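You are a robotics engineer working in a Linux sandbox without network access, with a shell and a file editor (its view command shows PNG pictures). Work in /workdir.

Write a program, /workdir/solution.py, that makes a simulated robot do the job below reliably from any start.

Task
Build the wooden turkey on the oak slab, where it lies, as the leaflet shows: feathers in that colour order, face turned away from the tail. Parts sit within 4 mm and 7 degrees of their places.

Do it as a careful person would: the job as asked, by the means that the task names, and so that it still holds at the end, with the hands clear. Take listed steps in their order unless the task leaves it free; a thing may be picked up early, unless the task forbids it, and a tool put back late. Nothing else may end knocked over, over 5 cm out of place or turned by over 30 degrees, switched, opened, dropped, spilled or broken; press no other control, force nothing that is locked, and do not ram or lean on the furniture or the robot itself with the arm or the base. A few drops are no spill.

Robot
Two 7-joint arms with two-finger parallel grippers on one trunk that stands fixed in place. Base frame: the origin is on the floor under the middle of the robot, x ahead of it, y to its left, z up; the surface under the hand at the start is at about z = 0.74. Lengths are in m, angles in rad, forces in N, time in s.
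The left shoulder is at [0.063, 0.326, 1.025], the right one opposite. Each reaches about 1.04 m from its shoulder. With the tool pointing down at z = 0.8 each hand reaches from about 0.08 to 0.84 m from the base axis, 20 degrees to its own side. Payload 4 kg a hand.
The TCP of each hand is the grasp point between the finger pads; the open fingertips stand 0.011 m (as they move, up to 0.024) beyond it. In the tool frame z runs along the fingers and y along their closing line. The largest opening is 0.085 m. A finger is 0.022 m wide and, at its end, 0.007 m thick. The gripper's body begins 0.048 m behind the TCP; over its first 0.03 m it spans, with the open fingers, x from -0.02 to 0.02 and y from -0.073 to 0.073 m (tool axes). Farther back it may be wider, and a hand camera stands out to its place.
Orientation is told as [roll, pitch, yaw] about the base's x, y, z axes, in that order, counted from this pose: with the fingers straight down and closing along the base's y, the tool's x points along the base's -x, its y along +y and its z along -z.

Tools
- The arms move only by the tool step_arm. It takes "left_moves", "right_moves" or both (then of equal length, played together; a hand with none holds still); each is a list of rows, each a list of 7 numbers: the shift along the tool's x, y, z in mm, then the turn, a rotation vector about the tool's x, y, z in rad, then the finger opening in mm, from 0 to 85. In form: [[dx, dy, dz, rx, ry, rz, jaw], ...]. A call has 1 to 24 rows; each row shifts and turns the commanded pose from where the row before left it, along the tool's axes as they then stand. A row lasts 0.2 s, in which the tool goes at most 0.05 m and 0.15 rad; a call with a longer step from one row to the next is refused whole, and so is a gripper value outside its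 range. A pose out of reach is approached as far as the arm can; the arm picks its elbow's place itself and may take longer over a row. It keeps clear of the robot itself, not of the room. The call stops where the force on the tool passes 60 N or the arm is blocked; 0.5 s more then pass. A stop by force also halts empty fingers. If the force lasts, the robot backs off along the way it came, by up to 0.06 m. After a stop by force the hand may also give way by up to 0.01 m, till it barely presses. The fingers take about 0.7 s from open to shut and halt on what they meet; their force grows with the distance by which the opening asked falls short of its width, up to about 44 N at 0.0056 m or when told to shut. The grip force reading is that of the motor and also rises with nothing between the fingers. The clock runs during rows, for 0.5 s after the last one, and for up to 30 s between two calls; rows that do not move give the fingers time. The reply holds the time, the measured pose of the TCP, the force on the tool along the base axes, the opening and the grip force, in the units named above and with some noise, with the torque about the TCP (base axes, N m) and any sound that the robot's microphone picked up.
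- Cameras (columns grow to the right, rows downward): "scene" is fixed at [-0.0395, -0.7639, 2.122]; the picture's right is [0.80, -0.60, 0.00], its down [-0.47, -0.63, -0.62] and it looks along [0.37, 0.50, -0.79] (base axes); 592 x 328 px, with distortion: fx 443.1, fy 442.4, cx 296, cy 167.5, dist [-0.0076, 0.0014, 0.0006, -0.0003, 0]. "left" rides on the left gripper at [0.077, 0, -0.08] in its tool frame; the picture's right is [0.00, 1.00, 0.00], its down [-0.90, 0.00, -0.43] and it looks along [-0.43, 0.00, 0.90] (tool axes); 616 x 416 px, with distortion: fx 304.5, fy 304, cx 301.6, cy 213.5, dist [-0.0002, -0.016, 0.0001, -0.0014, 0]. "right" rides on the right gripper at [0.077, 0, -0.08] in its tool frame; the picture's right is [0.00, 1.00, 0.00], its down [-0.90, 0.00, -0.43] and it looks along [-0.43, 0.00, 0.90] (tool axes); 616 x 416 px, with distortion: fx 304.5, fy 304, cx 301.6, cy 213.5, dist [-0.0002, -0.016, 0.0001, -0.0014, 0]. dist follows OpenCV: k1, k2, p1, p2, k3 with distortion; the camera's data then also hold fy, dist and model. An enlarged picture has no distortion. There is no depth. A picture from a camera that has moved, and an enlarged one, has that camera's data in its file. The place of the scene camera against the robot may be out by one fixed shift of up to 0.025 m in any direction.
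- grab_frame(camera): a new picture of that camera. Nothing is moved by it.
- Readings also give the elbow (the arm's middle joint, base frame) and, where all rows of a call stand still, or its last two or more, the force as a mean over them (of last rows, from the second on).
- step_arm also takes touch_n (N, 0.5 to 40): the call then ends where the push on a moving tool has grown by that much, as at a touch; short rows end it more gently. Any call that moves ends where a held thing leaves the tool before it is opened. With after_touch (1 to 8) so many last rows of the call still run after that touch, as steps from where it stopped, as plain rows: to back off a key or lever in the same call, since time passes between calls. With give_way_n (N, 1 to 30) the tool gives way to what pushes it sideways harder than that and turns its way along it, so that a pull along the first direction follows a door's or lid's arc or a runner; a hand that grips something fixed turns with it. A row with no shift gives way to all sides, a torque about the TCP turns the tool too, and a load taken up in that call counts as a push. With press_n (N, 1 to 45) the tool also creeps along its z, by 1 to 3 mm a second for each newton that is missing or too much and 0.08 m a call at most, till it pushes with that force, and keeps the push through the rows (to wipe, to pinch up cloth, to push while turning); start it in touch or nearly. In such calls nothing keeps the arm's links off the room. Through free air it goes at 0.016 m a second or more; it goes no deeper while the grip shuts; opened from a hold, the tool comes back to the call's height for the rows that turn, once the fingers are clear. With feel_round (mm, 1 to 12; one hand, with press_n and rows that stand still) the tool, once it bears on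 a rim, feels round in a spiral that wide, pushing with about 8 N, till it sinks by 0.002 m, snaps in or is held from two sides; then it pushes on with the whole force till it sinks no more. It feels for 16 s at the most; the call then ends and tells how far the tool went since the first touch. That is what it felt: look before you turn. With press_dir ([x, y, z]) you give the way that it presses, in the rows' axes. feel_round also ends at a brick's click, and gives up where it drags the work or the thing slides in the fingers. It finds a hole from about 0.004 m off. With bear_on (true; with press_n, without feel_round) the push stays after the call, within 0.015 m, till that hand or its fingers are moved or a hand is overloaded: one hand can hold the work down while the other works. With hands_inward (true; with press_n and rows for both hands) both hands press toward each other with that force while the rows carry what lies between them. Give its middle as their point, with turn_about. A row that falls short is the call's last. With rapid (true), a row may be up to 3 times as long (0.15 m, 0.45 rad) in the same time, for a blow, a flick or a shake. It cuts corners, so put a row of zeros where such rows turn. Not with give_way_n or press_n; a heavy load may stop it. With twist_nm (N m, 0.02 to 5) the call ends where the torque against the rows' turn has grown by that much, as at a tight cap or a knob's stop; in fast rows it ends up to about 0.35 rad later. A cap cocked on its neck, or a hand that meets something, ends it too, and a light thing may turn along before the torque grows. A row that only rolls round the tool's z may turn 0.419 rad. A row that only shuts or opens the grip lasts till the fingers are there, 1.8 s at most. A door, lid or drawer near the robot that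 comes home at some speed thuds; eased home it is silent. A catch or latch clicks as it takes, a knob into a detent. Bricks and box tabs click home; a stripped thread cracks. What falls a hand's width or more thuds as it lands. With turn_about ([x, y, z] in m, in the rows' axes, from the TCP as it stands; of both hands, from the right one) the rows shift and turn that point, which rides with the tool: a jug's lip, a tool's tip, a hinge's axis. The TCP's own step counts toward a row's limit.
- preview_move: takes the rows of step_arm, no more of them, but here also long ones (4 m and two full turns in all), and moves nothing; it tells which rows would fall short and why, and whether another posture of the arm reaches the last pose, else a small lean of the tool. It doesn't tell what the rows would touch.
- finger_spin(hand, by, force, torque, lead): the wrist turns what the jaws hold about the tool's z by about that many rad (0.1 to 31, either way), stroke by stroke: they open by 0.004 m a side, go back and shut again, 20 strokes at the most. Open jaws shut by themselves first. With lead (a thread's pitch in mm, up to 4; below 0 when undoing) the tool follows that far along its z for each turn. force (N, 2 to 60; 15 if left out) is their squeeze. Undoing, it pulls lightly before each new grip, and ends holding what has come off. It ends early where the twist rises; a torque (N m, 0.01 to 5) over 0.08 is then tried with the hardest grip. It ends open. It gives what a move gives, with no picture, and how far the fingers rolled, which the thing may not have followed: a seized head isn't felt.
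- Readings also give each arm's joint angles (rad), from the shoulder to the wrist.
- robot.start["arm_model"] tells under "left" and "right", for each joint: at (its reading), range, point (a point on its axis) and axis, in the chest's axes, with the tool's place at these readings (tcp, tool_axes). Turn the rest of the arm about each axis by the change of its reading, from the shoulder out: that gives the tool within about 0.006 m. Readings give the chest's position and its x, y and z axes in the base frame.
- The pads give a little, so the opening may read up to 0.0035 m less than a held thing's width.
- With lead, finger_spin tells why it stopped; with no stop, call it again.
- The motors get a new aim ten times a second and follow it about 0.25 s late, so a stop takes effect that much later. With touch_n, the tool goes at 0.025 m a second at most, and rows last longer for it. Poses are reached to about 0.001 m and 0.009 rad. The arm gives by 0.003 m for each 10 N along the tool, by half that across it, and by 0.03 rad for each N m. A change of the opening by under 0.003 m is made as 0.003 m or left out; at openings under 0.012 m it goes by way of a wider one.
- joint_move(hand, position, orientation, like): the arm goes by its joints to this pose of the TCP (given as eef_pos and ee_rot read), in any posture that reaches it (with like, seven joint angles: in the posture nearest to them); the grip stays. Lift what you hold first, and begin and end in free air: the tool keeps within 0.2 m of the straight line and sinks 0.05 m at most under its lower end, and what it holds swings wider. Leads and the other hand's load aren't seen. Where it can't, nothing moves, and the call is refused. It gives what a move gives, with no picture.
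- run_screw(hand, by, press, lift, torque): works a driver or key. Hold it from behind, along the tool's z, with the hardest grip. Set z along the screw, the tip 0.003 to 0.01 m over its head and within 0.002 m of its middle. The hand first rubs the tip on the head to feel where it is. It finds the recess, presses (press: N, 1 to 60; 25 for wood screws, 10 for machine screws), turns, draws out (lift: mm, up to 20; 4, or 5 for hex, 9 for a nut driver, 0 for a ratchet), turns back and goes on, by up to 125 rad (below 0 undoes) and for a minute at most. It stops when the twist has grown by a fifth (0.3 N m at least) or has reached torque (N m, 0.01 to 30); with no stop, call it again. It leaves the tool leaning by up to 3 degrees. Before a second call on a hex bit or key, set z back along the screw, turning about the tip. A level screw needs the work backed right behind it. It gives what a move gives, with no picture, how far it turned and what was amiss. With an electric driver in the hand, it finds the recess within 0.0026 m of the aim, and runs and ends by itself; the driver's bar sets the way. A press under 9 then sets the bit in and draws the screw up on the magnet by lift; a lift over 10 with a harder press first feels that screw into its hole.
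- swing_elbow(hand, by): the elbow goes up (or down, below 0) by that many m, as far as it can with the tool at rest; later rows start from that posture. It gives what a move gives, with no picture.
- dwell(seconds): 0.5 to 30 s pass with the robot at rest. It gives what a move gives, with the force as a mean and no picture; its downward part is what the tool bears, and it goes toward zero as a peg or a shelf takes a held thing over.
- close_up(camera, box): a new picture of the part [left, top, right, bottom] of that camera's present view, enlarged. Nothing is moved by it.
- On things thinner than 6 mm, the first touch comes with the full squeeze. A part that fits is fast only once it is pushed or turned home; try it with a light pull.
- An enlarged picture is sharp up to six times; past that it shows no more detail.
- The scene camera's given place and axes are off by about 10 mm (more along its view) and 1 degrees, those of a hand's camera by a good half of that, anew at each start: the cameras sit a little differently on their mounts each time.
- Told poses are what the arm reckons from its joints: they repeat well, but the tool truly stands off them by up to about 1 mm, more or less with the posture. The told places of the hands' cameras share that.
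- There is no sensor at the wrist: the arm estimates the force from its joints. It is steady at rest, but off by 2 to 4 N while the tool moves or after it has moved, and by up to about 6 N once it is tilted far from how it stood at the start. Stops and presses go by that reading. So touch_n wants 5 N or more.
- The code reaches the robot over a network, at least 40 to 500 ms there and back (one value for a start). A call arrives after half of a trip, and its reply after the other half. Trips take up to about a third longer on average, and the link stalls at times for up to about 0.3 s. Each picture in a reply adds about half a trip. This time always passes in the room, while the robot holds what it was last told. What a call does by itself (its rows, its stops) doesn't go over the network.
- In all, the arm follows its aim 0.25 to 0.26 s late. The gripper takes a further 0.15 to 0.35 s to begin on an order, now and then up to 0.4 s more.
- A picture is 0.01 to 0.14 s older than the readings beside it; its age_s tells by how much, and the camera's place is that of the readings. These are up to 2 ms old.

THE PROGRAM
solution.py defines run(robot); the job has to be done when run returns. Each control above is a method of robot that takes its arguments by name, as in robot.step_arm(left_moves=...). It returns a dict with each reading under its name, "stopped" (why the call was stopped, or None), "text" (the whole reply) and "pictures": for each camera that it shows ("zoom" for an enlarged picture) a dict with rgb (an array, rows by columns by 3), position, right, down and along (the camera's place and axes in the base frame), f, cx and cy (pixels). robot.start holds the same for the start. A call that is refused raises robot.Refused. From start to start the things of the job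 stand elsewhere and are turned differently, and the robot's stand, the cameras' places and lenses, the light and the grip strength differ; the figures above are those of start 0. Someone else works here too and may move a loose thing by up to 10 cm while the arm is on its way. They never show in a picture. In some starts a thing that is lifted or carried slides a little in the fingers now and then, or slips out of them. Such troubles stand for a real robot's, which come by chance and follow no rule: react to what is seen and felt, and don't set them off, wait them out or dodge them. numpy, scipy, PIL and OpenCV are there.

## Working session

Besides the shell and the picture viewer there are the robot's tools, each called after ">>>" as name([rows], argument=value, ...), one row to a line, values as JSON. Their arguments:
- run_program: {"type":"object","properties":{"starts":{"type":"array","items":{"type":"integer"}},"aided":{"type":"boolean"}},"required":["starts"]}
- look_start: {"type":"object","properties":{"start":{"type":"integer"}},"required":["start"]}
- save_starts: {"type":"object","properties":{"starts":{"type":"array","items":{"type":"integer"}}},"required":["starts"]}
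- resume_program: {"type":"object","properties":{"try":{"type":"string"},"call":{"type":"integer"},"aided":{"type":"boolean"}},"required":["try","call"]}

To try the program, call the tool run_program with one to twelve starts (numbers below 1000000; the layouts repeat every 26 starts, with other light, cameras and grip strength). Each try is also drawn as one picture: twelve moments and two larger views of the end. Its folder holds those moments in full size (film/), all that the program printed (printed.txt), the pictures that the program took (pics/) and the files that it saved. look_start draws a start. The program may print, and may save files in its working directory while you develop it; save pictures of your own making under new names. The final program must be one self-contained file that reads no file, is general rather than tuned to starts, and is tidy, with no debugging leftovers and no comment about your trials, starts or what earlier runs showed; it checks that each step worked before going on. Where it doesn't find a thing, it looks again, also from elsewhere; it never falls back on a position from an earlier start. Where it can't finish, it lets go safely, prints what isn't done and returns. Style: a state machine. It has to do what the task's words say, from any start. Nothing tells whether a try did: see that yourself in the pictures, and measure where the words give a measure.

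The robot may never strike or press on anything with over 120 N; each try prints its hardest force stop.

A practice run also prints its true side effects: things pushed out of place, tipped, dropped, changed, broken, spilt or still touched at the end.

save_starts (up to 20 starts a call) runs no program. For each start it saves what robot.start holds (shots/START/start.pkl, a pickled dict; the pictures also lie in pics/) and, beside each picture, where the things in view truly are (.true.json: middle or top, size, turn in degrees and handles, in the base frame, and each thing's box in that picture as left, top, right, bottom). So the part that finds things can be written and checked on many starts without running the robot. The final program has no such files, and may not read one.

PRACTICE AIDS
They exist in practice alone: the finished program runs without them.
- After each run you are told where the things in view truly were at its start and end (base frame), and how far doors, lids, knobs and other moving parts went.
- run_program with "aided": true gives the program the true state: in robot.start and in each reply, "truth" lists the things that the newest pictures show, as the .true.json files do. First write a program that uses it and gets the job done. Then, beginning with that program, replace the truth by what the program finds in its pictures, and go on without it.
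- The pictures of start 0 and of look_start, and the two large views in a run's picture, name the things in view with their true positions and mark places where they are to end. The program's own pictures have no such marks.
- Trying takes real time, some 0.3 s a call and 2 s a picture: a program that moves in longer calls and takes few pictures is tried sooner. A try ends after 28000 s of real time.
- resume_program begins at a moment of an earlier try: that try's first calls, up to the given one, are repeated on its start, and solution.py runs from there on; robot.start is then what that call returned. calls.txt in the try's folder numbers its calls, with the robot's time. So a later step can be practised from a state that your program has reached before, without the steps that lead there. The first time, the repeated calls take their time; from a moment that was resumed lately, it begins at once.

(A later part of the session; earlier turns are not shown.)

```bash
cd /workdir && cat src/20_kit.py
```

```text
# ---------------------------------------------------------------- the gripper and the kit
# Sizes are in mm. A part's origin is the tip of its tenon (or the mouth of its hole), with z
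# along its length and x across its thickness. The board's origin lies under the slab's middle.

WIDEST = 85


def fingertip(opening):
    """How far the fingertips stand beyond the TCP."""
    return np.sqrt(57.15 ** 2 - (opening / 2 - 4.9) ** 2) - 32


class Hand:
    """The gripper's shape at one opening, and points on it with the room that each should keep."""

    def __init__(self, opening):
        half, tip = opening / 2, fingertip(opening)
        out, back = np.interp(opening, (5, 36, 85), (64, 68, 71)), np.interp(opening, (5, 36, 85), (65, 73, 90))
        pad = [(half, tip), (half + 6.5, tip), (half + 6.5, tip - 37.5), (half, tip - 37.5)]
        backing = [(half + 6, tip - 6), (half + 11, tip - 6), (half + 13, tip - 12), (half + 13, tip - 40),
                   (half + 6, tip - 40)]
        knuckle = [(half + 2, tip - 38), (half + 13, tip - 37), (half + 28, tip - 43), (half + 33, tip - 52),
                   (half + 2, tip - 52)]
        outer = [(half + 14, tip - 44), (half + 26, tip - 46), (out - 2, 8 - back), (out, -back - 6), (30, -104),
                 (20, -90)]
        inner = np.vstack([ring(6.5, count=8) + joint for joint in ((12.7, -76.5), (half + 7.8, tip - 44.5))])

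        def pair(width, outline):
            return [prism(width, [(side * y, z) for y, z in outline]) for side in (-1, 1)]

        front = pair(22, pad) + pair(16, backing)
        middle = pair(28, knuckle) + pair(29, outer) + pair(39, inner) + [plate(40, [(22, -48), (43, -80), (38, -100)])]
        rear = [turned([(38, -90), (38, -170), (46, -180), (46, -355)], count=12), box((-56, -30), 34, (-122, -83)),
                box((62, 101), 28, (-117, -80)), box((35, 82), 92, (-174, -128)), box((35, 82), 20, (-135, -105))]
        self.jaws, self.shape = Shape(front + middle), Shape(front + middle + rear)
        skins = [Shape(solids).skin for solids in (front, middle, rear)]
        self.front, self.rear = np.vstack(skins[:2]), skins[2]
        self.margins = np.repeat([0, 1.5 * MM], [len(skin) for skin in skins[:2]])


@lru_cache(maxsize=None)
def hand_at(opening):
    return Hand(opening)


def hand(opening):
    return hand_at(min(int(round(opening)), WIDEST))


@dataclass(eq=False)
class Grasp:
    tool: np.ndarray
    width: float
    cost: float


def grasps_round(closing, point, width, depths, cost=0.0, lean=0, angles=range(-165, 181, 15)):
    """Grasps from all round a closing line through point, the fingertips going depths beyond it."""
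    above = pose(np.column_stack([np.cross(EZ, closing), closing, -EZ]))
    last = shift(z=-16) @ spin(EX, lean) @ shift(z=16 - fingertip(width))
    return [Grasp(shift(*point) @ spin(closing, angle) @ above @ shift(z=depth) @ last,
                  width, cost + abs(angle) / 90 + 0.3 * i)
            for angle in angles for i, depth in enumerate(depths)]


def on_rim(turn):
    """Grasps on a chord of the body's disc, which is wider than the hand opens; turn is round its axis."""
    about = shift(z=53) @ spin(EX, turn) @ shift(z=-53)
    grasps = (grasps_round(EY, (-9, 0, 69), 80, (0,), 0, angles=[0])
              + grasps_round(EY, (0, 0, 80), 80, (10,), 3, angles=(-90, 90)))
    return [Grasp(about @ g.tool, g.width, g.cost + abs(turn) / 45) for g in grasps]


FLIP = spin(EZ, [0, 180])
ALL_ROUND = spin(EZ, np.arange(0, 360, 15))


@dataclass(eq=False)
class Kind:
    """What is known of one sort of part.

    travel is how deep it goes into its host, and turns are the turns that leave it the same.
    """
    shape: Shape
    travel: float
    turns: np.ndarray
    all_grasps: list

    @cached_property
    def grasps(self):
        """The grasps in which only the pads touch the part."""
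        part = [Thing(self.shape, np.eye(4))]
        return [g for g in self.all_grasps
                if distance(apply(g.tool, hand(g.width + 4).front), part, 5 * MM).min() > 0.5 * MM]

    def alike(self, where, to):
        """Of the poses that leave a part just as it is at where, the one that is turned most like to."""
        turn = (inv(where) @ to)[:3, :3]
        step = 360 / len(self.turns) if len(self.turns) < 3 else 0.01
        angle = np.arctan2(turn[1, 0] - turn[0, 1], turn[0, 0] + turn[1, 1]) / DEG
        return where @ spin(EZ, step * np.round(angle / step))

    def lying(self, ups):
        """The distinct turns of the part in which one of the given directions in it points up."""
        kept = np.zeros((0, 3))
        for up in ups:
            if not (kept @ (self.turns[:, :3, :3] @ up).T > np.cos(13 * DEG)).any():
                kept = np.vstack([kept, up])
        return (spin(EZ, np.arange(0, 360, 12))[:, None] @ inv(facing(kept))).reshape(-1, 4, 4)

    @cached_property
    def resting(self):
        return self.lying([EZ, *self.shape.rests])

    @cached_property
    def leaning(self):
        return self.lying(all_ways(110))


def slot(centre, radius, degrees, length):
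    """The frame of the mouth of a slot in the rim of a disc."""
    return shift(z=centre) @ spin(EX, -degrees) @ shift(z=np.sqrt(radius ** 2 - length ** 2 / 4))


def vein(start, end):
    return on_faces(6, [(-0.8, start), (-0.8, end), (0.8, end), (0.8, start)])


TAIL_MORTISE, BODY_MORTISE, SLAB_PEG = shift(40, 0, 32), shift(-22, 0, 32), shift(-28, -74, 46)
FEATHER_SLOTS = [slot(56.7, 60, 20 * i, 10.8) for i in range(-3, 4)]
WING_SLOTS = [slot(53, 43, side * 65, 10.8) for side in (-1, 1)]
HEAD_SLOT, HEAD_PEG = slot(53, 43, 0, 16.8), shift(z=85.6)

TAIL = Kind(
    Shape([plate(20, arc(60, 56.7, 90, 18) + [(45, 17)]), box(14, 60, (0, 17))],
          [mouth(s, 6.8, 10.8) for s in FEATHER_SLOTS]),
    17, FLIP,
    [g for lean in (0, -2, 2, -4, 4) for g in grasps_round(EX, (0, 0, 56.7), 20, (-28,), 2 * abs(lean), lean)]
    + grasps_round(EY, (0, 0, 3), 60, (8,), 4))
FEATHER = Kind(
    Shape([plate(6, [(5, 36), (10.3, 50), (13.9, 60), (16.1, 68), (17.5, 75), (18, 82), (17.5, 89), (15.4, 96),
                     (12.1, 102), (8.3, 107), (0, 112)]), box(6, 10, (0, 36))], vein(29, 100)),
    22, FLIP,
    grasps_round(EX, (0, 0, 82), 6, (16, 4)) + grasps_round(EX, (0, 0, 48), 6, (10,), 1.5)
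    + grasps_round(EX, (0, 0, 95), 6, (8,), 1) + grasps_round(EY, (0, 0, 82), 36, (12, 1.5), 3)
    + grasps_round(EY, (0, 0, 16), 10, (1.5,), 4))
WING = Kind(
    Shape([plate(6, [(5, 22), (10.5, 27), (14.2, 32), (16.7, 38), (17.8, 44), (17.8, 50), (16.8, 56), (14.9, 62),
                     (12.3, 68), (8.8, 74), (4.2, 79), (0, 82)]), box(6, 10, (0, 22))], vein(29, 69)),
    22, FLIP,
    grasps_round(EX, (0, 0, 52), 6, (14, 3)) + grasps_round(EX, (0, 0, 66), 6, (6,), 1)
    + grasps_round(EX, (0, 0, 24), 6, (9,), 1.5) + grasps_round(EY, (0, 0, 47), 36, (12, 1.5), 3)
    + grasps_round(EY, (0, 0, 9), 10, (1.5,), 4))
BODY = Kind(
    Shape([plate(36, arc(43, 53, 146.85, 24)), box(20, 26, (0, 17))],
          [mouth(HEAD_SLOT, 6.8, 16.8)] + [mouth(s, 6.8, 10.8) for s in WING_SLOTS]
          + on_faces(36, ring(23.7) + (0, 46.2))),
    17, FLIP,
    grasps_round(EX, (0, 0, 53), 36, (-4, -18)) + grasps_round(EY, (0, 0, 4), 26, (9,), 3)
    + [g for turn in range(-45, 46, 15) for g in on_rim(turn)])
HEAD = Kind(
    Shape([plate(16, arc(20.6, 55.4, 150, 15)[3:]), plate(16, [(9, 20), (10.4, 37.6), (10.4, 40)]), box(6, 16, (0, 20)),
           turned([(4, 73.3), (4, 84.6), (3, 85.6)], count=16),
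           Solid([(-8, -6, 55.2), (-8, 6, 55.2), (-8, 0, 46.5), (-21.5, 0, 49)]),
           turned([(1.5, 28), (4.1, 33), (1.3, 49)], (-10.9, -5.4), 10)],
          [([(-8, y + side * 8, z + 61.4) for y, z in ring(5, count=12)], -EX) for side in (-1, 1)]),
    20, FLIP[:1],
    [Grasp(turn @ g.tool, g.width, g.cost) for turn in FLIP for g in
     grasps_round(EX, (0, 0, 65), 16, (8,)) + grasps_round(EY, (0, 0, 55.4), 41, (11, 5), 1.5)
     + grasps_round(EY, (0, 0, 22), 20, (8, 2), 3)
     + grasps_round(EX, (0, 0, 8), 6, (7,), 3)])
HAT = Kind(
    Shape([turned([(21, 0), (21, 3.8)], count=32), turned([(14.3, 3.8), (12.4, 27.5)], count=32)]),
    12, ALL_ROUND, grasps_round(EY, (0, 0, 18), 28, (10, 6)))
PUMPKIN = Kind(
    Shape([turned([(12.6, 0), (17.7, 5), (19.7, 15), (16.8, 25), (14.8, 28)]),
           turned([(3.4, 28), (3, 40)], count=12)]),
    14, ALL_ROUND, grasps_round(EY, (0, 0, 16), 40, (10, 5)))

# The blocks on the board: middle and size. Parts stand in them at the given places.
BLOCKS = [(-50, -310, 28, 50, 16), (-50, -190, 50, 70, 18), (55, -267.5, 28, 115, 16), (160, -260, 40, 120, 18),
          (-55, 230, 28, 160, 16), (65, 260, 28, 220, 16)]
TAIL_RACK = shift(160, -260, 1)
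WING_RACK = [shift(55, -300), shift(55, -235)]
FEATHER_RACK = [shift(-55, y) for y in (170, 230, 290)] + [shift(65, y) for y in (170, 230, 290, 350)]
BOARD = Shape([box((-105, 195), 760, (-8, 0))]
              + [box((x - a / 2, x + a / 2), (y - b / 2, y + b / 2), (0, h)) for x, y, a, b, h in BLOCKS],
              [mouth(shift(-50, -310, 16), 6.8, 16.8), mouth(shift(-50, -190, 18), 20.8, 26.8)], 4)
STOPPERS = Shape([turned([(12, 0), (12, 16)], at, 8) for at in product((-63, 63), (-84, 84))])
SLAB = Shape([Solid([(x, y, z) for x, y in ring(85, 115, 48) for z in (0, 32)]),
              turned([(4, 32), (4, 45), (3, 46)], SLAB_PEG[:2, 3] / MM, 16)],
             [mouth(TAIL_MORTISE, 14.8, 60.8), mouth(BODY_MORTISE, 20.8, 26.8)], 2)
BOARD_AND_SLAB = Shape(BOARD.solids + SLAB.solids, BOARD.marks + SLAB.marks, 4)
LEAFLET = Shape([box((0, 0.5), 427, 304)],
                [([(0, -203, z), (0, 203, z)], -EX) for z in (120, 31.5, -56.5, -144)]
                + [([(0, y, 120), (0, y, -56.5 if abs(y) == 101.5 else -144)], -EX)
                   for y in (-203, -101.5, 0, 101.5, 203)], 6)
PRINTED_FEATHERS = np.array([(0, -79.4, 70.4), (0, -72.3, 79.7), (0, -62.9, 86.3), (0, -51.9, 89.6), (0, -41.5, 88.5),
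                             (0, -32.7, 84.7), (0, -24.4, 76.4)]) * MM
LEAFLET_PLACE = shift(310, -10, 124) @ spin(EY, 30)
LEAFLET_STAND = Shape([Solid([(x, y, z) for y in (-216, 216) for x, z in ((-3, -153), (-3, 155), (140, -70))])])
ROOM = Shape([box((-1000, 600), 3000, (-300, -8)), box((430, 800), 3000, (-8, 1200)),
              box((230, 430), 3000, (500, 1200))])
CLUTTER = Shape([box((-400, 430), sides, (-8, 95)) for sides in ((-1500, -460), (460, 1500))])
LOW_SPACE = Shape([box(1200, 2000, (-8, 120))])
TRUNK = Shape([box((-300, 80), 240, (700, 1900))])
TABLE_TOP, BOARD_THICKNESS = 0.74, 8 * MM

# Colours as (log red/green, log green/blue, log brightness), less those of the blue board.
COLOURS = {"red": (1.12, 0.34, -0.49), "orange": (0.79, 0.92, -0.3), "yellow": (0.43, 1.27, -0.05),
           "green": (-0.05, 0.82, -0.48), "tail": (0.56, 0.71, -0.12), "body": (0.54, 0.45, -0.22),
           "wing": (0.62, 0.58, -0.61), "head": (0.52, 0.66, 0.05), "hat": (0.23, 0.14, -1.13),
           "pumpkin": (0.8, 1.1, 0.06)}
FEATHER_COLOURS = ("red", "red", "orange", "orange", "yellow", "yellow", "green")
TABLE_COLOUR, PAPER_COLOUR = (0.36, 0.46, 0.32), (0.22, 0.27, 0.3)
```

```bash
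cd /workdir && cat src/80_machine.py | head -420
```

```text
# ---------------------------------------------------------------- the job

MOST_TROUBLES = 12
STRONG_LEAD, WEAK_LEAD = 3.0, 1.9
TRIAL_OFFSETS = np.array([(0, 0), (0, 0), (0.9, 0), (-0.9, 0), (0, 0.9), (0, -0.9)])
OVERVIEWS = [(70, -240), (-150, -200), (150, 0), (50, 250), (220, -300), (0, -480), (-150, 200), (220, 300), (0, 480)]


class State(Enum):
    SURVEY = auto()
    READ = auto()
    SORT = auto()
    CHOOSE = auto()
    LOCATE = auto()
    PICK = auto()
    DECIDE = auto()
    HAND_OVER = auto()
    CARRY = auto()
    AIM = auto()
    INSERT = auto()
    RELEASE = auto()
    INSPECT = auto()
    RECOVER = auto()
    PUT_DOWN = auto()
    CHECK_BOARD = auto()
    GIVE_UP = auto()
    DONE = auto()


def unlike(turns):
    """A preference for tool turns that, with the given ones, best reveal where the camera is mounted."""
    def prefer(tools, sights, share):
        every = np.concatenate([np.broadcast_to(turns, (len(tools),) + turns.shape), tools[:, None, :3, :3]], 1)
        off = every - every.mean(1, keepdims=True)
        spread_of_turns = np.einsum("nkij,nkil->njl", off, off) + 0.05 * np.eye(3)
        return 6 * np.trace(np.linalg.inv(spread_of_turns), axis1=1, axis2=2) + 6 * (1 - share)
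    return prefer


def across(eyes, target):
    """A preference for lines of sight that cross those from the given eyes."""
    earlier = [unit(target - eye) for eye in eyes]
    known = sum((np.eye(3) - np.outer(way, way) for way in earlier), 0.02 * np.eye(3))

    def prefer(tools, sights, share):
        total = known + share[:, None, None] * (np.eye(3) - sights[:, :, None] * sights[:, None, :])
        blur = np.sqrt(np.trace(np.linalg.inv(total), axis1=1, axis2=2))
        return (7 * blur if earlier else 0) + 12 * (1 - share)
    return prefer


def along(way):
    """A preference for lines of sight near one direction."""
    return lambda tools, sights, share: 18 * (1 - sights @ unit(way)) + 10 * (1 - share)


def square_to(sight, axis):
    """A preference for lines of sight at right angles both to another one and to an axis."""
    way = unit(np.cross(sight, axis))
    return lambda tools, sights, share: 30 * (1 - np.abs(sights @ way)) + 12 * (1 - share)


def patch(frame, x, y, z):
    """Nine points that span x by y mm at a height in a frame."""
    return apply(frame, grid((-x / 2, 0, x / 2), (-y / 2, 0, y / 2), [z]) * MM)


def hold_doubt(arm, mm, degrees):
    """How a held part may have slid: mostly in the plane of the pads and round the closing line."""
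    rocks = 1.5 + arm.grasp.cost
    return doubt((mm, 1.5, mm), (min(rocks, degrees), degrees, min(rocks, degrees)), inv(arm.hold))


class Builder:
    """The state machine. Each state is a method that returns the next state."""

    def __init__(self, robot):
        self.robot, self.world = robot, World(robot.start)
        self.rig = Rig(robot, self.world)
        self.part = self.way = None
        self.troubles, self.misses, self.inspections = Counter(), 0, 0
        self.failed = None

    def run(self):
        state = State.SURVEY
        while state is not State.DONE:
            try:
                state = getattr(self, state.name.lower())()
            except (Trouble, self.robot.Refused, ValueError, IndexError, cv2.error) as trouble:
                state = self.troubled(state, trouble)
        if not self.world.parts:
            print("not done: the whole turkey")
        for part in self.world.parts:
            if not part.seated:
                print(f"not done: the {part.name}")

    def troubled(self, state, trouble):
        """Notes what went wrong, so that the next try is made differently, and picks the next state."""
        print(f"{state.name.lower()}: {trouble}")
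        self.troubles[self.part] += 1
        self.world.shunned += [arm.camera[:3, 3] for arm in self.world.arms]
        if self.way:
            self.world.mishaps.append((self.part, getattr(self.way, "take", self.way).grasp))
        if state is State.GIVE_UP:
            return State.DONE
        if state is not State.RECOVER:
            self.failed = state
        return State.RECOVER if self.troubles[self.part] < MOST_TROUBLES + 3 else State.GIVE_UP

    @property
    def holder(self):
        return next((arm for arm in self.world.arms if arm.load), None)

    def nearer(self, point):
        """The arms that hold nothing, the nearer to a point first."""
        arms = [arm for arm in self.world.arms if not arm.load]
        return sorted(arms, key=lambda arm: np.linalg.norm(arm.chain.shoulder - point))

    def look_at(self, points, prefer, **options):
        """Brings a free hand's camera to where it sees the points, and returns that arm."""
        for arm in self.nearer(points.mean(0)):
            self.rig.keep_side(arm.other, points.mean(0), 0.25)
            if self.rig.take_viewpoint(arm, [points], prefer, **options):
                return arm
        raise Trouble("no place to look from")

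    def find_board(self, views):
        """The board's rough pose, from the views and a picture of the whole scene."""
        scene = self.robot.grab_frame(camera="scene")["pictures"]["scene"]
        arms = [thing for arm in self.world.arms for thing in arm.things()]
        where = bluest_place([*views, View(scene, Frame(camera_pose(scene)), Frame(np.eye(4)), arms)])
        if where is None:
            raise Trouble("the board is not in sight")
        return where

    @staticmethod
    def place_board(views, where):
        """The board's exact pose."""
        both = Thing(BOARD_AND_SLAB, where, doubt((15, 15, 2), (0.05, 0.05, 2)))
        refine(views, [both], blurs=(14, 10, 7, 5, 3.5, 2.5, 1.7, 1.2, 0.8, 0.5))
        if support(views, both, blur=0.8)[0] < 0.45:
            raise Trouble("the board is not where it seemed to be")
        return both.pose

    def survey(self):
        """Finds the board and, from several views of it, how the hands' cameras sit."""
        world, rig = self.world, self.rig
        for arm in world.arms:
            arm.mount.put(np.eye(4), doubt(5, 0.6))
        views = [rig.snap(arm) for arm in world.arms]
        where = self.find_board(views)
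        world.board, world.slab = Thing(BOARD, where), Thing(SLAB, where)
        world.leaflet = Thing(LEAFLET, where @ LEAFLET_PLACE)
        for arm in world.right, world.left:
            turns = [arm.pose[:3, :3]]
            for _ in range(3):
                rig.take_viewpoint(arm, [patch(where, 130, 170, 33)], unlike(np.array(turns)), lowest=40)
                turns.append(arm.pose[:3, :3])
                views.append(rig.snap(arm))
            if arm is world.right:
                rig.park(arm)
        world.board.pose = world.slab.pose = self.place_board(views, where)
        top = apply(world.board.pose, grid(np.arange(-95, 190, 15), np.arange(-370, 370, 15), [0.2]) * MM)
        for arm in world.arms:
            arm.mount.put(arm.mount.pose)
            tints = [view.tint(top, world.seen()) for view in views if view.mount is arm.mount]
            arm.blue = arm.blue + np.median([tint for tint in tints if tint is not None], axis=0)
        return State.READ

    def read(self):
        """Reads the order of the feathers' colours off the leaflet."""
        world, leaflet = self.world, self.world.leaflet
        face = leaflet.pose @ spin(EY, -90)
        arm = self.look_at(patch(face, 200, 300, 15), along(-face[:3, 2]), ranges=(0.42, 0.5))
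        view = self.rig.snap(arm)
        leaflet.put(world.board.pose @ LEAFLET_PLACE, doubt((20, 25, 5), (1, 2, 3), spin(EY, -30)))
        refine([view], [leaflet], blurs=(18, 13, 9, 6, 4, 2.5, 1.5, 1))
        if support([view], leaflet, blur=1)[0] < 0.5:
            raise Trouble("the leaflet is not clearly seen")
        view = self.rig.zoom(arm, apply(leaflet.pose, PRINTED_FEATHERS[3]), 90 * MM)
        refine([view], [leaflet], blurs=(4, 3, 2, 1, 0.6))
        dots = PRINTED_FEATHERS[:, None] + grid([0], range(-2, 3), range(-2, 3)) * MM
        trials = apply(leaflet.pose, dots + grid([0], range(-4, 5), range(-4, 5))[:, None, None] * MM)
        if not view.shows(trials.reshape(-1, 3), ()).all():
            raise Trouble("the leaflet's feathers are hidden")
        colours = view.colours_at(trials)
        tints = np.median(colours[colours[..., 2].mean((1, 2)).argmin()], axis=1)
        world.parts = parts_in_order(world.slab, name_feathers(tints))
        return State.SORT

    def sort(self):
        """Takes the racks' contents for granted until each is picked, and tells the feathers by colour."""
        world, board = self.world, self.world.board.pose
        racked = [Thing(FEATHER.shape, board @ place) for place in FEATHER_RACK]
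        arm = self.look_at(patch(board @ shift(5, 260), 120, 180, 80), along(board[:3, :3] @ (1, 0, -1.2)),
                           ranges=(0.3, 0.38), lowest=46)
        view = self.rig.snap(arm)
        tints = [view.tint(apply(feather.pose, FEATHER.shape.core), racked[:i] + racked[i + 1:])
                 for i, feather in enumerate(racked)]
        if any(tint is None for tint in tints):
            raise Trouble("a feather is hidden")
        places = [*zip(name_feathers(tints), FEATHER_RACK), ("tail", TAIL_RACK), *(("wing", r) for r in WING_RACK)]
        for colour, place in places:
            part = next(part for part in world.parts if part.colour == colour and not part.known)
            part.put(board @ place)
            part.known = True
        return State.CHOOSE

    def choose(self):
        self.way = None
        if not all(part.known for part in self.world.parts):
            return State.LOCATE
        self.part = next((part for part in self.world.parts if not part.seated), None)
        return State.PICK if self.part else State.INSPECT

    def locate(self):
        """Searches the table for the parts whose places are not known, first where they were last."""
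        world = self.world
        missing = [part for part in world.parts if not part.known]
        places = [world.ground(part.centre[None])[0] for part in missing if part.pose[:3, 3].any()]
        places += [apply(world.board.pose, np.array([x, y, 0]) * MM) for x, y in OVERVIEWS]
        leads, tried = [], []

        def follow_up(least, count):
            for score, part, centre in sorted(leads, key=lambda lead: -lead[0]):
                taken = [other.centre for other in missing if other.known] + [at for p, at in tried if p is part]
                fresh = not part.known and all(np.linalg.norm(centre - at) > 35 * MM for at in taken)
                if score > least and fresh and count:
                    tried.append((part, centre))
                    self.examine(part, centre)
                    count -= 1
            return all(part.known for part in missing)

        for i, place in enumerate(places):
            arm = self.look_at(patch(pose(at=place), 160, 200, 45), along(-EZ), ranges=(0.34, 0.44), lowest=46)
            evidence = Evidence(self.rig.snap(arm), world)
            for part, spot in product([part for part in missing if not part.known], evidence.spots()):
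                scores, poses = search([evidence], part, part.kind.resting, spot, (0, 14))
                leads.append((scores[0], part, apply(poses[0], part.shape.centre)))
            if follow_up(STRONG_LEAD, len(missing) + 1) or (i % 3 == 2 and follow_up(WEAK_LEAD, 2)):
                return State.CHOOSE
        if follow_up(0, 6):
            return State.CHOOSE
        raise Trouble("not found: " + ", ".join(part.name for part in missing if not part.known))

    def examine(self, part, centre):
        """Looks closely at a place, from two or three sides, and notes the part if it is there."""
        world, views = self.world, []
        points = centre + 12 * MM * all_ways(20) + 6 * MM * EZ
        for _ in range(3):
            arm = self.look_at(points, across([view.camera[:3, 3] for view in views], centre), lowest=33)
            views.append(self.rig.zoom(arm, centre, part.shape.radius + 35 * MM))
            if len(views) > 1:
                where, share = identify(views, world, part, world.ground(centre[None])[0])
                found = Part(part.name, part.kind, part.colour, part.host, np.eye(4))
                found.put(where)
                rivals = [other for other in world.parts if other.kind is part.kind and not other.known]
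                if share < 0.5 or not fits_colour(views, found, world.seen(), rivals):
                    return
                if share > (0.76 if len(views) == 2 else 0.62):
                    part.put(where)
                    part.known = True
                    return

    def pick(self):
        """Takes the next part, after a last look at it from just behind the grasp."""
        world, rig, part = self.world, self.rig, self.part
        way = self.way = world.plan(part, world.picks(part))[0]
        arm, planned = way.arm, part.pose
        rig.make_room(way)
        rig.grip(arm, way.opening)
        rig.travel(arm, way.joints[0], way.path[0])
        view = rig.zoom(arm, part.centre, part.shape.radius + 12 * MM)
        view.told.put(view.told.guess)
        upright, foot = planned[2, 2] > 0.99, shift(z=8)
        part.put(planned, doubt(2, 2.5, foot) if upright else doubt(2, 1.5, pose(at=part.shape.centre)))
        leans = [planned @ foot @ spin(EY, angle) @ inv(foot) for angle in (-3, 3) if upright]
        share = fit([view], [part], world.seen(), (1.5, 3), leans)[0]
        if share < (0.55 if fits_colour([view], part, world.seen(part)) else 0.8):
            part.known = False
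            raise Trouble(f"the {part.name} is not where it was")
        if upright:
            part.pose = pose(at=(part.pose @ foot)[:3, 3]) @ plumb(part.pose) @ inv(foot)
        self.take(way, part.pose @ inv(planned) @ way.path[1])
        stopped = rig.glide(arm, [lift_of(part) @ arm.aim], 0.25)
        if stopped:
            raise Trouble(f"the {part.name} does not come free: {stopped}")
        return State.DECIDE

    def take(self, way, tool):
        """Goes in to a grasp and shuts the hand on the part."""
        rig, arm, part = self.rig, way.arm, self.part
        rig.move(arm, [tool @ shift(z=-40)], 0.5)
        if rig.glide(arm, [tool @ shift(z=-6)], 0.12, touch_n=12):
            raise Trouble(f"the fingers met something on the way to the {part.name}")
        rig.steer(arm, tool, 0.1)
        rig.grip(arm, 0)
        if not max(way.grasp.width - 6, 2.5) < arm.opening < way.grasp.width + 4:
            raise Trouble(f"the fingers shut to {arm.opening:.1f} mm on the {part.name}")
        arm.load, arm.grasp, arm.hold = part, way.grasp, inv(arm.pose) @ part.pose

    def see_hold(self, arm, views):
        """Fits the held part to the pictures; the first is taken as true to the arm that is to move."""
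        part = arm.load
        views[0].told.put(views[0].told.guess)
        part.put(part.pose, hold_doubt(arm, 2, 3))
        share = fit(views, [part], self.world.seen())[0]
        if share < 0.65:
            guesses = [arm.pose @ spin(axis, angle) @ arm.hold
                       for axis, angle in [(EY, a) for a in range(-45, 46, 9)] + [(EX, -20), (EX, 20)]]
            part.pose, share = best_fit(views, part.shape, [part.pose, *guesses], self.world.seen(part),
                                        hold_doubt(arm, 6, 10))
        if share > 0.45:
            arm.hold = inv(arm.pose) @ part.pose
        part.pose = arm.pose @ arm.hold
        return share > 0.45

    def decide(self):
        """Sees how the part sits in the hand, and chooses between seating it and handing it over."""
        arm, part = self.holder, self.part
        self.see_hold(arm, [self.rig.zoom(arm, part.centre, part.shape.radius + 12 * MM)])
        grasp = Grasp(inv(arm.hold), arm.grasp.width, arm.grasp.cost)
        self.way = self.world.plan(part, [Way(arm, grasp, arm.pose[None], arm.joints[None], 0, 0)])[1]
        return State.HAND_OVER if isinstance(self.way, Meeting) else State.CARRY

    def hand_over(self):
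        rig, part, give, take = self.rig, self.part, self.way.give, self.way.take
        giver, taker = give.arm, take.arm
        rig.make_room(give)
        rig.travel(giver, give.joints[0], give.path[0])
        rig.grip(taker, take.opening)
        rig.travel(taker, take.joints[0], take.path[0])
        views = [rig.zoom(arm, part.centre, part.shape.radius + 12 * MM) for arm in (taker, giver)]
        if not self.see_hold(giver, views):
            raise Trouble(f"the {part.name} is not clearly seen in the hand")
        tool = part.pose @ take.grasp.tool
        if gap(tool, take.path[1])[0] > 7 * MM or gap(tool, take.path[1])[1] > 7 * DEG:
            return State.DECIDE
        self.take(take, tool)
        giver.load = None
        rig.grip(giver, give.opening)
        rig.move(giver, [giver.aim @ shift(z=-STANDOFF)], 0.3)
        return State.DECIDE

    def carry(self):
        """Brings the part over its place, and the other hand's camera to where it sees the joint."""
        rig, way, part = self.rig, self.way, self.part
        arm = way.arm
        rig.make_room(way)
        rig.travel(arm, way.joints[2], way.path[2])
        self.misses = 0
        entry = part.goal @ shift(z=part.kind.travel)
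        skin = part.shape.skin
        groups = [apply(entry, np.c_[ring(5, 7, 12), np.ones(13)] * MM), apply(part.pose, skin[skin[:, 2] < 12 * MM]),
                  apply(part.pose, skin)]
        swept = [thing for joints, tool in zip(way.joints, way.path) for thing in arm.things(joints, tool, way.opening)]
        prefer = square_to((entry - arm.camera)[:3, 3], entry[:3, 2])
        if not rig.take_viewpoint(arm.other, groups, prefer, keep_clear=swept):
            raise Trouble(f"no place from which to watch the {part.name}")
        return State.AIM

    def see_joint(self, arm):
        """Fits the part and its host to both hands' pictures; gives the shares that these bear out."""
        part, host, others = self.part, self.part.host, self.world.seen()
        middle = (part.centre + 2 * apply(part.goal, part.kind.travel * MM * EZ)) / 3
        views = [self.rig.zoom(a, middle, 70 * MM) for a in (arm, arm.other)]
        views[0].told.put(views[0].told.guess)
        views[1].told.put(views[1].told.guess, doubt(2, 0.15))
        host.put(host.pose, doubt(2, 0.1 if host is self.world.slab else 1))
        part.put(part.pose, hold_doubt(arm, 3, 5) if arm.load else doubt(2, 3))
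        shares = fit(views, [part, host], others)
        if shares[0] < 0.55 and arm.load and self.see_hold(arm, views):
            shares = fit(views, [part, host], others)
        part.pose = part.kind.alike(part.pose, part.goal)
        if arm.load and shares[0] > 0.45:
            arm.hold = inv(arm.pose) @ part.pose
        return shares

    def tool_for(self, height, aside=(0, 0)):
        """The holder's pose that has the part's tip so many mm before its hole."""
        return self.part.goal @ shift(*aside, self.part.kind.travel + height) @ inv(self.holder.hold)

    def tip_error(self):
        """The part's tip in mm from the mouth of its hole, in the hole's axes."""
        return (inv(self.part.goal) @ self.part.pose)[:3, 3] / MM - self.part.kind.travel * EZ

    def aim(self):
        """Lines the part up with its hole, in steps, looking anew at each."""
        rig, arm, part = self.rig, self.holder, self.part
        for height in (9, 4, 4, 4):
            if min(self.see_joint(arm)) < 0.45:
                raise Trouble(f"the {part.name} and its place are not clearly seen")
            off, tilt = gap(self.tool_for(self.tip_error()[2]), arm.pose)
            if off > 12 * MM or tilt > 8 * DEG:
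                rig.move(arm, [pose(at=part.goal[:3, 2] * max(APPROACH - self.tip_error()[2], 0) * MM) @ arm.aim])
                return State.DECIDE
            if self.tip_error()[2] < 6 and np.hypot(*self.tip_error()[:2]) < 1.5 and tilt < 1.5 * DEG:
                break
            rig.steer(arm, self.tool_for(max(height, self.tip_error()[2] - 4)), 0.3)
            rig.steer(arm, self.tool_for(height), 0.15)
        return State.INSERT

    def push(self, arm, mm, speed, **options):
        """Moves the held part along the line of its hole."""
        return self.rig.glide(arm, [pose(at=-self.part.goal[:3, 2] * mm * MM) @ arm.aim], speed, **options)

    def insert(self):
        """Tries the hole with a short push; if the tip goes in, pushes the part home and looks."""
        rig, arm, part = self.rig, self.holder, self.part
        aside = TRIAL_OFFSETS[self.misses]
        for height in (2.6, 1.8, 1.3, 1.0, 0.8):
            rig.steer(arm, self.tool_for(height, aside), 0.05)
            if height < 2 and np.hypot(*(self.tip_error()[:2] - aside)) < 0.3:
                break
        free, axis = arm.force, part.goal[:3, 2]
        self.push(arm, self.tip_error()[2] + 4.5, 0.03)
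        if (arm.force - free) @ axis < 6 or self.tip_error()[2] < -3:
            self.push(arm, self.tip_error()[2] + part.kind.travel - 2, 0.06, touch_n=12)
            for _ in range(3):
                self.push(arm, np.clip(self.tip_error()[2] + part.kind.travel + 1.2, 1, 4), 0.03)
```

```bash
cd /workdir && cat src/80_machine.py | sed -n 420,600p; cat src/60_rig.py
```

```text
                self.push(arm, np.clip(self.tip_error()[2] + part.kind.travel + 1.2, 1, 4), 0.03)
                self.see_joint(arm)
                if self.tip_error()[2] + part.kind.travel < 1.0 and part.misfit()[1] < 5 * DEG:
                    return State.RELEASE
                if (arm.force - free) @ axis > 22:
                    break
        self.misses += 1
        self.push(arm, self.tip_error()[2] - 5, 0.1)
        if self.misses == len(TRIAL_OFFSETS):
            raise Trouble(f"the {part.name} does not go in")
        return State.AIM

    def release(self):
        """Lets go, backs off and checks that the part stays in its place."""
        rig, arm, part = self.rig, self.holder, self.part
        arm.load = None
        rig.grip(arm, self.way.opening)
        rig.move(arm, [arm.aim @ shift(z=-STANDOFF)], 0.25)
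        part.known = self.see_joint(arm)[0] > 0.45
        off, tilt = part.misfit()
        part.seated = part.known and off < 3 * MM and tilt < 5 * DEG
        if not part.seated:
            raise Trouble(f"the {part.name} is not in its place")
        self.world.shunned.clear()
        return State.CHOOSE

    def inspect(self):
        """Looks the whole turkey over from two sides, and takes the hands away if all is well."""
        world, rig, views = self.world, self.rig, []
        self.part, self.inspections = None, self.inspections + 1
        middle = apply(world.slab.pose, np.array([0, 0, 0.12]))
        for side in (-1, 1):
            arm = self.look_at(middle + 0.05 * all_ways(20), along(world.slab.pose[:3, :3] @ (1, 0.5 * side, -0.9)),
                               ranges=(0.32, 0.38))
            views.append(rig.zoom(arm, middle, 135 * MM))
        for thing in [world.slab, *world.parts]:
            thing.put(thing.pose, doubt(1, 0.1) if thing is world.slab else doubt(1.5, 1.5))
        shares = fit(views, [world.slab, *world.parts], world.seen(), (1.2, 2.5))[1:]
        for part, share in zip(world.parts, shares):
            off, tilt = part.misfit()
            part.known = share > 0.3
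            part.seated = part.known and off < 4 * MM and tilt < 7 * DEG
        loose = [part for part in world.parts if not part.seated]
        if loose and self.inspections < 3 and not any(part.seated and part.host in loose for part in world.parts):
            return State.CHOOSE
        for arm in world.arms:
            rig.park(arm)
        return State.DONE

    def recover(self):
        """Gets both hands clear of what they are near, and goes on from where that leaves things."""
        count = self.troubles[self.part]
        for arm in sorted(self.world.arms, key=lambda arm: arm.load is not None):
            self.back_off(arm)
        if self.holder:
            return State.PUT_DOWN if count >= MOST_TROUBLES or count % 5 == 0 else State.DECIDE
        if count >= MOST_TROUBLES:
            return State.GIVE_UP
        if self.failed in (State.SURVEY, State.READ, State.SORT):
            for arm in self.world.arms:
                self.rig.park(arm)
            return self.failed
        return State.CHECK_BOARD

    def back_off(self, arm):
        """Draws a held part clear, or else lets go of it; draws an empty hand back."""
        world, rig, part = self.world, self.rig, arm.load
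        arm.aim = arm.pose
        if part:
            if distance(apply(part.pose, part.shape.skin), world.things(part), FAR).min() > 8 * MM:
                return
            if not rig.glide(arm, [lift_of(part) @ arm.aim], 0.2, touch_n=25):
                return
            arm.load, part.known = None, False
        near = world.things() + arm.other.things() + [part for part in world.parts if not part.known]
        if world.board and hand_room(arm.pose, arm.opening, near) < 12 * MM:
            if arm.jaw < arm.opening:
                rig.grip(arm, arm.opening + 10)
            rig.glide(arm, [arm.aim @ shift(z=-STANDOFF)], 0.25, touch_n=25)
            if self.part and not self.holder and not self.part.seated:
                self.part.known = False

    def put_down(self):
        """Lowers the held part onto a free spot and lets go of it."""
        world, rig, arm, part = self.world, self.rig, self.holder, self.holder.load
        spots = world.ground(apply(world.board.pose, grid((-160, 140), range(-400, 401, 50), [0]) * MM))
        free = distance(spots + 35 * MM * EZ, [Thing(LEAFLET_STAND, world.leaflet.pose), world.slab,
                                               *(p for p in world.parts if p.known and p is not part)], 0.12)
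        tools = pose(TOOL_DOWN) @ ALL_ROUND[::3]
        lowest = np.minimum(apply(tools @ arm.hold, part.shape.corners)[..., 2].min(1), -25 * MM)
        tools = pose(at=spots[:, None] + np.outer(40 * MM - lowest, EZ)) @ tools
        joints, cost = arm.chain.follow(tools.reshape(-1, 1, 4, 4), arm.joints)
        cost = cost - 150 * np.repeat(free, tools.shape[1])
        rig.park(arm.other)
        for i in np.argsort(cost)[:6]:
            if np.isfinite(cost[i]) and world.route(arm, joints[i, 0], tools.reshape(-1, 4, 4)[i]):
                rig.travel(arm, joints[i, 0], tools.reshape(-1, 4, 4)[i])
                break
        self.let_go(arm)
        return State.RECOVER

    def let_go(self, arm):
        """Lowers a hand until it or its load touches something, and opens it there."""
        part, arm.load = arm.load, None
        part.known = False
        drop = arm.pose[2, 3] - self.world.ground(arm.pose[None, :3, 3])[0, 2] - 25 * MM
        self.rig.glide(arm, [pose(at=-drop * EZ) @ arm.aim], 0.1, touch_n=6)
        part.pose = arm.pose @ arm.hold
        self.rig.grip(arm, arm.opening + 25)
        self.rig.glide(arm, [arm.aim @ shift(z=-STANDOFF)], 0.25, touch_n=25)

    def check_board(self):
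        """Sees whether the board or the slab has been moved, and moves what stands on them along."""
        world, rig = self.world, self.rig
        board, slab = world.board.pose, world.slab.pose
        arm = self.look_at(patch(slab @ shift(-30), 110, 200, 33), along(-EZ), ranges=(0.36, 0.44), lowest=46)
        views = [rig.snap(arm)]
        views[0].told.put(views[0].told.guess)
        for thing in world.board, world.slab:
            thing.put(thing.pose, doubt((10, 10, 0.3), (0.05, 0.05, 2)))
        if min(fit(views, [world.board, world.slab], world.seen(), (1.5, 4, 10))) < 0.5:
            world.board.put(board)
            world.slab.put(slab)
            world.board.pose = world.slab.pose = self.place_board(views, self.find_board(views))
        for part in world.parts:
            if part.seated:
                part.pose = world.slab.pose @ inv(slab) @ part.pose
            elif BOARD.solids[0].heights(apply(inv(board), part.centre) * (1, 1, 0)).max() < MM:
                part.pose = world.board.pose @ inv(board) @ part.pose
        return State.CHOOSE

    def give_up(self):
        if self.holder:
            self.let_go(self.holder)
        for arm in self.world.arms:
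            self.rig.park(arm)
        return State.DONE


def run(robot):
    Builder(robot).run()
# ---------------------------------------------------------------- driving the robot


def floats(values):
    return [float(v) for v in values]


class Rig:
    """Moves the arms and takes pictures, and keeps the world's record of the arms up to date."""

    def __init__(self, robot, world):
        self.robot, self.world = robot, world
        self.told = {}

    def note(self, reply, mover, stopped):
        self.told.pop(mover, None)
        for arm in self.world.arms:
            arm.read(reply)
        if stopped:
            mover.aim = mover.pose
        for arm in self.world.arms:
            if arm.load:
                part = arm.load
                part.pose = arm.pose @ arm.hold
                if arm.opening < min(0.5 * arm.grasp.width, 4):
                    arm.load, part.known = None, False
                    raise Trouble(f"the {part.name} slipped out of the {arm.side} hand")

    def rows(self, arm, poses, **options):
        """Plays one row for each pose. Returns why the arm stopped short, or None."""
        for first in range(0, len(poses), 24):
            rows = []
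            for target in poses[first:first + 24]:
                step = log6(inv(arm.aim) @ target)
                rows.append(floats([*step[:3] / MM, *step[3:], arm.jaw]))
                arm.aim = target
            reply = self.robot.step_arm(**{f"{arm.side}_moves": rows}, **options)
            stopped = reply["stopped"] or ("out of reach" if "short by" in reply["text"] else None)
            self.note(reply, arm, stopped)
            if stopped:
                return stopped
        return None

    def glide(self, arm, poses, speed=1.0, **options):
        """Moves the tool through the poses, at a share of the greatest speed."""
        path = [arm.aim, *poses]
        marks = np.cumsum([0] + [max(np.divide(gap(a, b), (0.045, 0.135))) / speed + 1e-9
                                 for a, b in zip(path, path[1:])])
        strides = np.ones(int(marks[-1]) + 2)
        strides[[0, -1]] = 0.5
        places = np.interp(np.cumsum(strides) / strides.sum() * marks[-1], marks, np.arange(len(path)))
        legs = np.minimum(places.astype(int), len(path) - 2)
        return self.rows(arm, [between(path[i], path[i + 1], place - i) for i, place in zip(legs, places)], **options)

    def move(self, arm, poses, speed=1.0):
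        """A glide that has to go through."""
        stopped = self.glide(arm, poses, speed)
        if stopped:
            raise Trouble(f"the {arm.side} arm stopped: {stopped}")
        if gap(arm.aim, arm.pose)[0] > 2.2 * MM:
            arm.aim = arm.pose

    def steer(self, arm, tool, speed=1.0):
        """Moves to a pose, aiming past it by as much as the joints now lag."""
        lag = log6(inv(arm.pose) @ arm.aim)
        lag /= max(1, np.linalg.norm(lag[:3]) / (3 * MM), np.linalg.norm(lag[3:]) / (1.5 * DEG))
        stopped = self.glide(arm, [tool @ exp6(lag)], speed)
        if stopped:
            raise Trouble(f"the {arm.side} arm stopped: {stopped}")

    def grip(self, arm, opening):
        opening = float(np.clip(opening, 0, WIDEST))
        if opening != arm.jaw:
            arm.jaw = opening
            self.rows(arm, [arm.aim])

    def swing(self, arm, joints, tool, splits=2):
        """Goes to a posture by the joints, in halves if the robot will not do it at once."""
        try:
            reply = self.robot.joint_move(hand=arm.side, position=floats(tool[:3, 3]), like=floats(joints),
                                          orientation=floats(Rotation.from_matrix(tool[:3, :3] @ TOOL_DOWN)
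                                                             .as_euler("xyz")))
        except self.robot.Refused as refusal:
            if not splits:
                raise Trouble(f"the {arm.side} arm refused a move: {refusal}") from refusal
            middle = (arm.joints + joints) / 2
            self.swing(arm, middle, arm.chain.forward(middle[None])[0][0], splits - 1)
            return self.swing(arm, joints, tool, splits - 1)
        arm.aim = tool
        self.note(reply, arm, reply["stopped"])
        if reply["stopped"]:
            raise Trouble(f"the {arm.side} arm stopped: {reply['stopped']}")

    def go_along(self, arm, stops, tool):
        """Follows a route with rows where these keep the planned postures, else by the joints."""
        joints = np.vstack([np.linspace(a, b, int(np.abs(b - a).max() / 0.1) + 2)[1:]
                            for a, b in zip([arm.joints, *stops], stops)])
        bends = np.r_[arm.joints[5], joints[:, 5]]
        if abs(arm.joints[2]) < 0.7 and arm.joints[1] > -0.3 and (bends.min() > 0.3 or bends.max() < -0.3):
            tools = arm.chain.forward(np.vstack([arm.joints, joints]))[0]
            slips = [(true - reckoned)[:3, 3] for true, reckoned in ((arm.aim, tools[0]), (tool, tools[-1]))]
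            tools[:, :3, 3] += np.linspace(*slips, len(tools))
            stopped = self.glide(arm, [*tools[1:-1], tool])
            if stopped and stopped != "out of reach":
                raise Trouble(f"the {arm.side} arm stopped: {stopped}")
            return
        for stop in stops[:-1]:
            self.swing(arm, stop, arm.chain.forward(stop[None])[0][0])
        self.swing(arm, stops[-1], tool)

    def travel(self, arm, joints, tool):
        """Goes to a pose in the given posture, round whatever is in the way."""
        if gap(arm.pose, tool)[0] < 0.5 * MM and np.abs(arm.joints - joints).max() < 0.01:
            return
        stops = self.world.route(arm, joints, tool)
        if stops is None:
            self.park(arm.other)
            stops = self.world.route(arm, joints, tool)
        if stops is None:
            raise Trouble(f"no free way for the {arm.side} arm")
        self.go_along(arm, stops, tool)
        spare = np.minimum(arm.joints - arm.chain.limits[:, 0], arm.chain.limits[:, 1] - arm.joints)
        if gap(arm.pose, tool)[0] > 5 * MM or np.abs(arm.joints - joints).max() > 0.6 or spare.min() < 0.08:
            stops = self.world.route(arm, joints, tool) or [joints]
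            for stop in stops[:-1]:
                self.swing(arm, stop, arm.chain.forward(stop[None])[0][0])
            self.swing(arm, joints, tool)

    def park(self, arm, insist=True):
        """Takes an arm out of the way, to its own side."""
        tools = np.array([pose(TOOL_DOWN, (0.4, arm.sign * y, 1.03)) @ spin(EZ, roll)
                          for y in (0.42, 0.55) for roll in range(0, 360, 30)])
        joints, cost = arm.chain.follow(tools[:, None], arm.joints)
        for i in np.argsort(cost)[:3]:
            stops = self.world.route(arm, joints[i, 0], tools[i])
            if stops is not None:
                return self.go_along(arm, stops, tools[i]) if stops else None
        if not insist:
            raise Trouble("the arms cannot get out of each other's way")
        self.park(arm.other, False)
        return self.park(arm, False)

    def keep_side(self, arm, point, distance):
        """Parks an arm unless its hand is that far to its own side of a point."""
        if (arm.pose[1, 3] - point[1]) * arm.sign < distance and arm.pose[1, 3] * arm.sign < 0.4:
            self.park(arm)

    def make_room(self, way):
        """Parks the other arm if it stands in the way."""
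        arm = way.arm
        self.keep_side(arm.other, way.path[1, :3, 3], -0.02)
        if self.world.room(arm, way.joints, arm.other.things(), way.path, way.opening).min() < 15 * MM:
            self.park(arm.other)

    def view(self, arm, picture):
        told = self.told.setdefault(arm, Frame(camera_pose(picture), doubt(1, 0.1)))
        return View(picture, told, arm.mount, [Thing(hand(arm.opening).jaws, arm.pose), *arm.other.things()], arm.blue)

    def snap(self, arm):
        return self.view(arm, self.robot.grab_frame(camera=arm.side)["pictures"][arm.side])

    def zoom(self, arm, target, radius):
        """An enlarged picture of the ball round a point."""
        lens, size = arm.picture, np.array(arm.picture["rgb"].shape[1::-1])
        seen = apply(inv(arm.camera), target)
        half = size / size[1] * np.clip(radius * lens["f"] / np.linalg.norm(seen), size[1] / 12, size[1] / 2)
        middle = np.clip(seen[:2] / max(seen[2], 0.01) * lens["f"] + (lens["cx"], lens["cy"]), half, size - half)
        window = [int(v) for v in np.r_[middle - half, middle + half]]
        return self.view(arm, self.robot.close_up(camera=arm.side, box=window)["pictures"]["zoom"])

    def take_viewpoint(self, arm, groups, prefer, **options):
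        """Brings an arm's camera to the best viewpoint that it can get to; False if there is none."""
        for _, (tool, joints, _) in zip(range(5), self.world.viewpoints(arm, groups, prefer, **options)):
            if self.world.route(arm, joints, tool) is not None:
                self.travel(arm, joints, tool)
                return True
        return False
```

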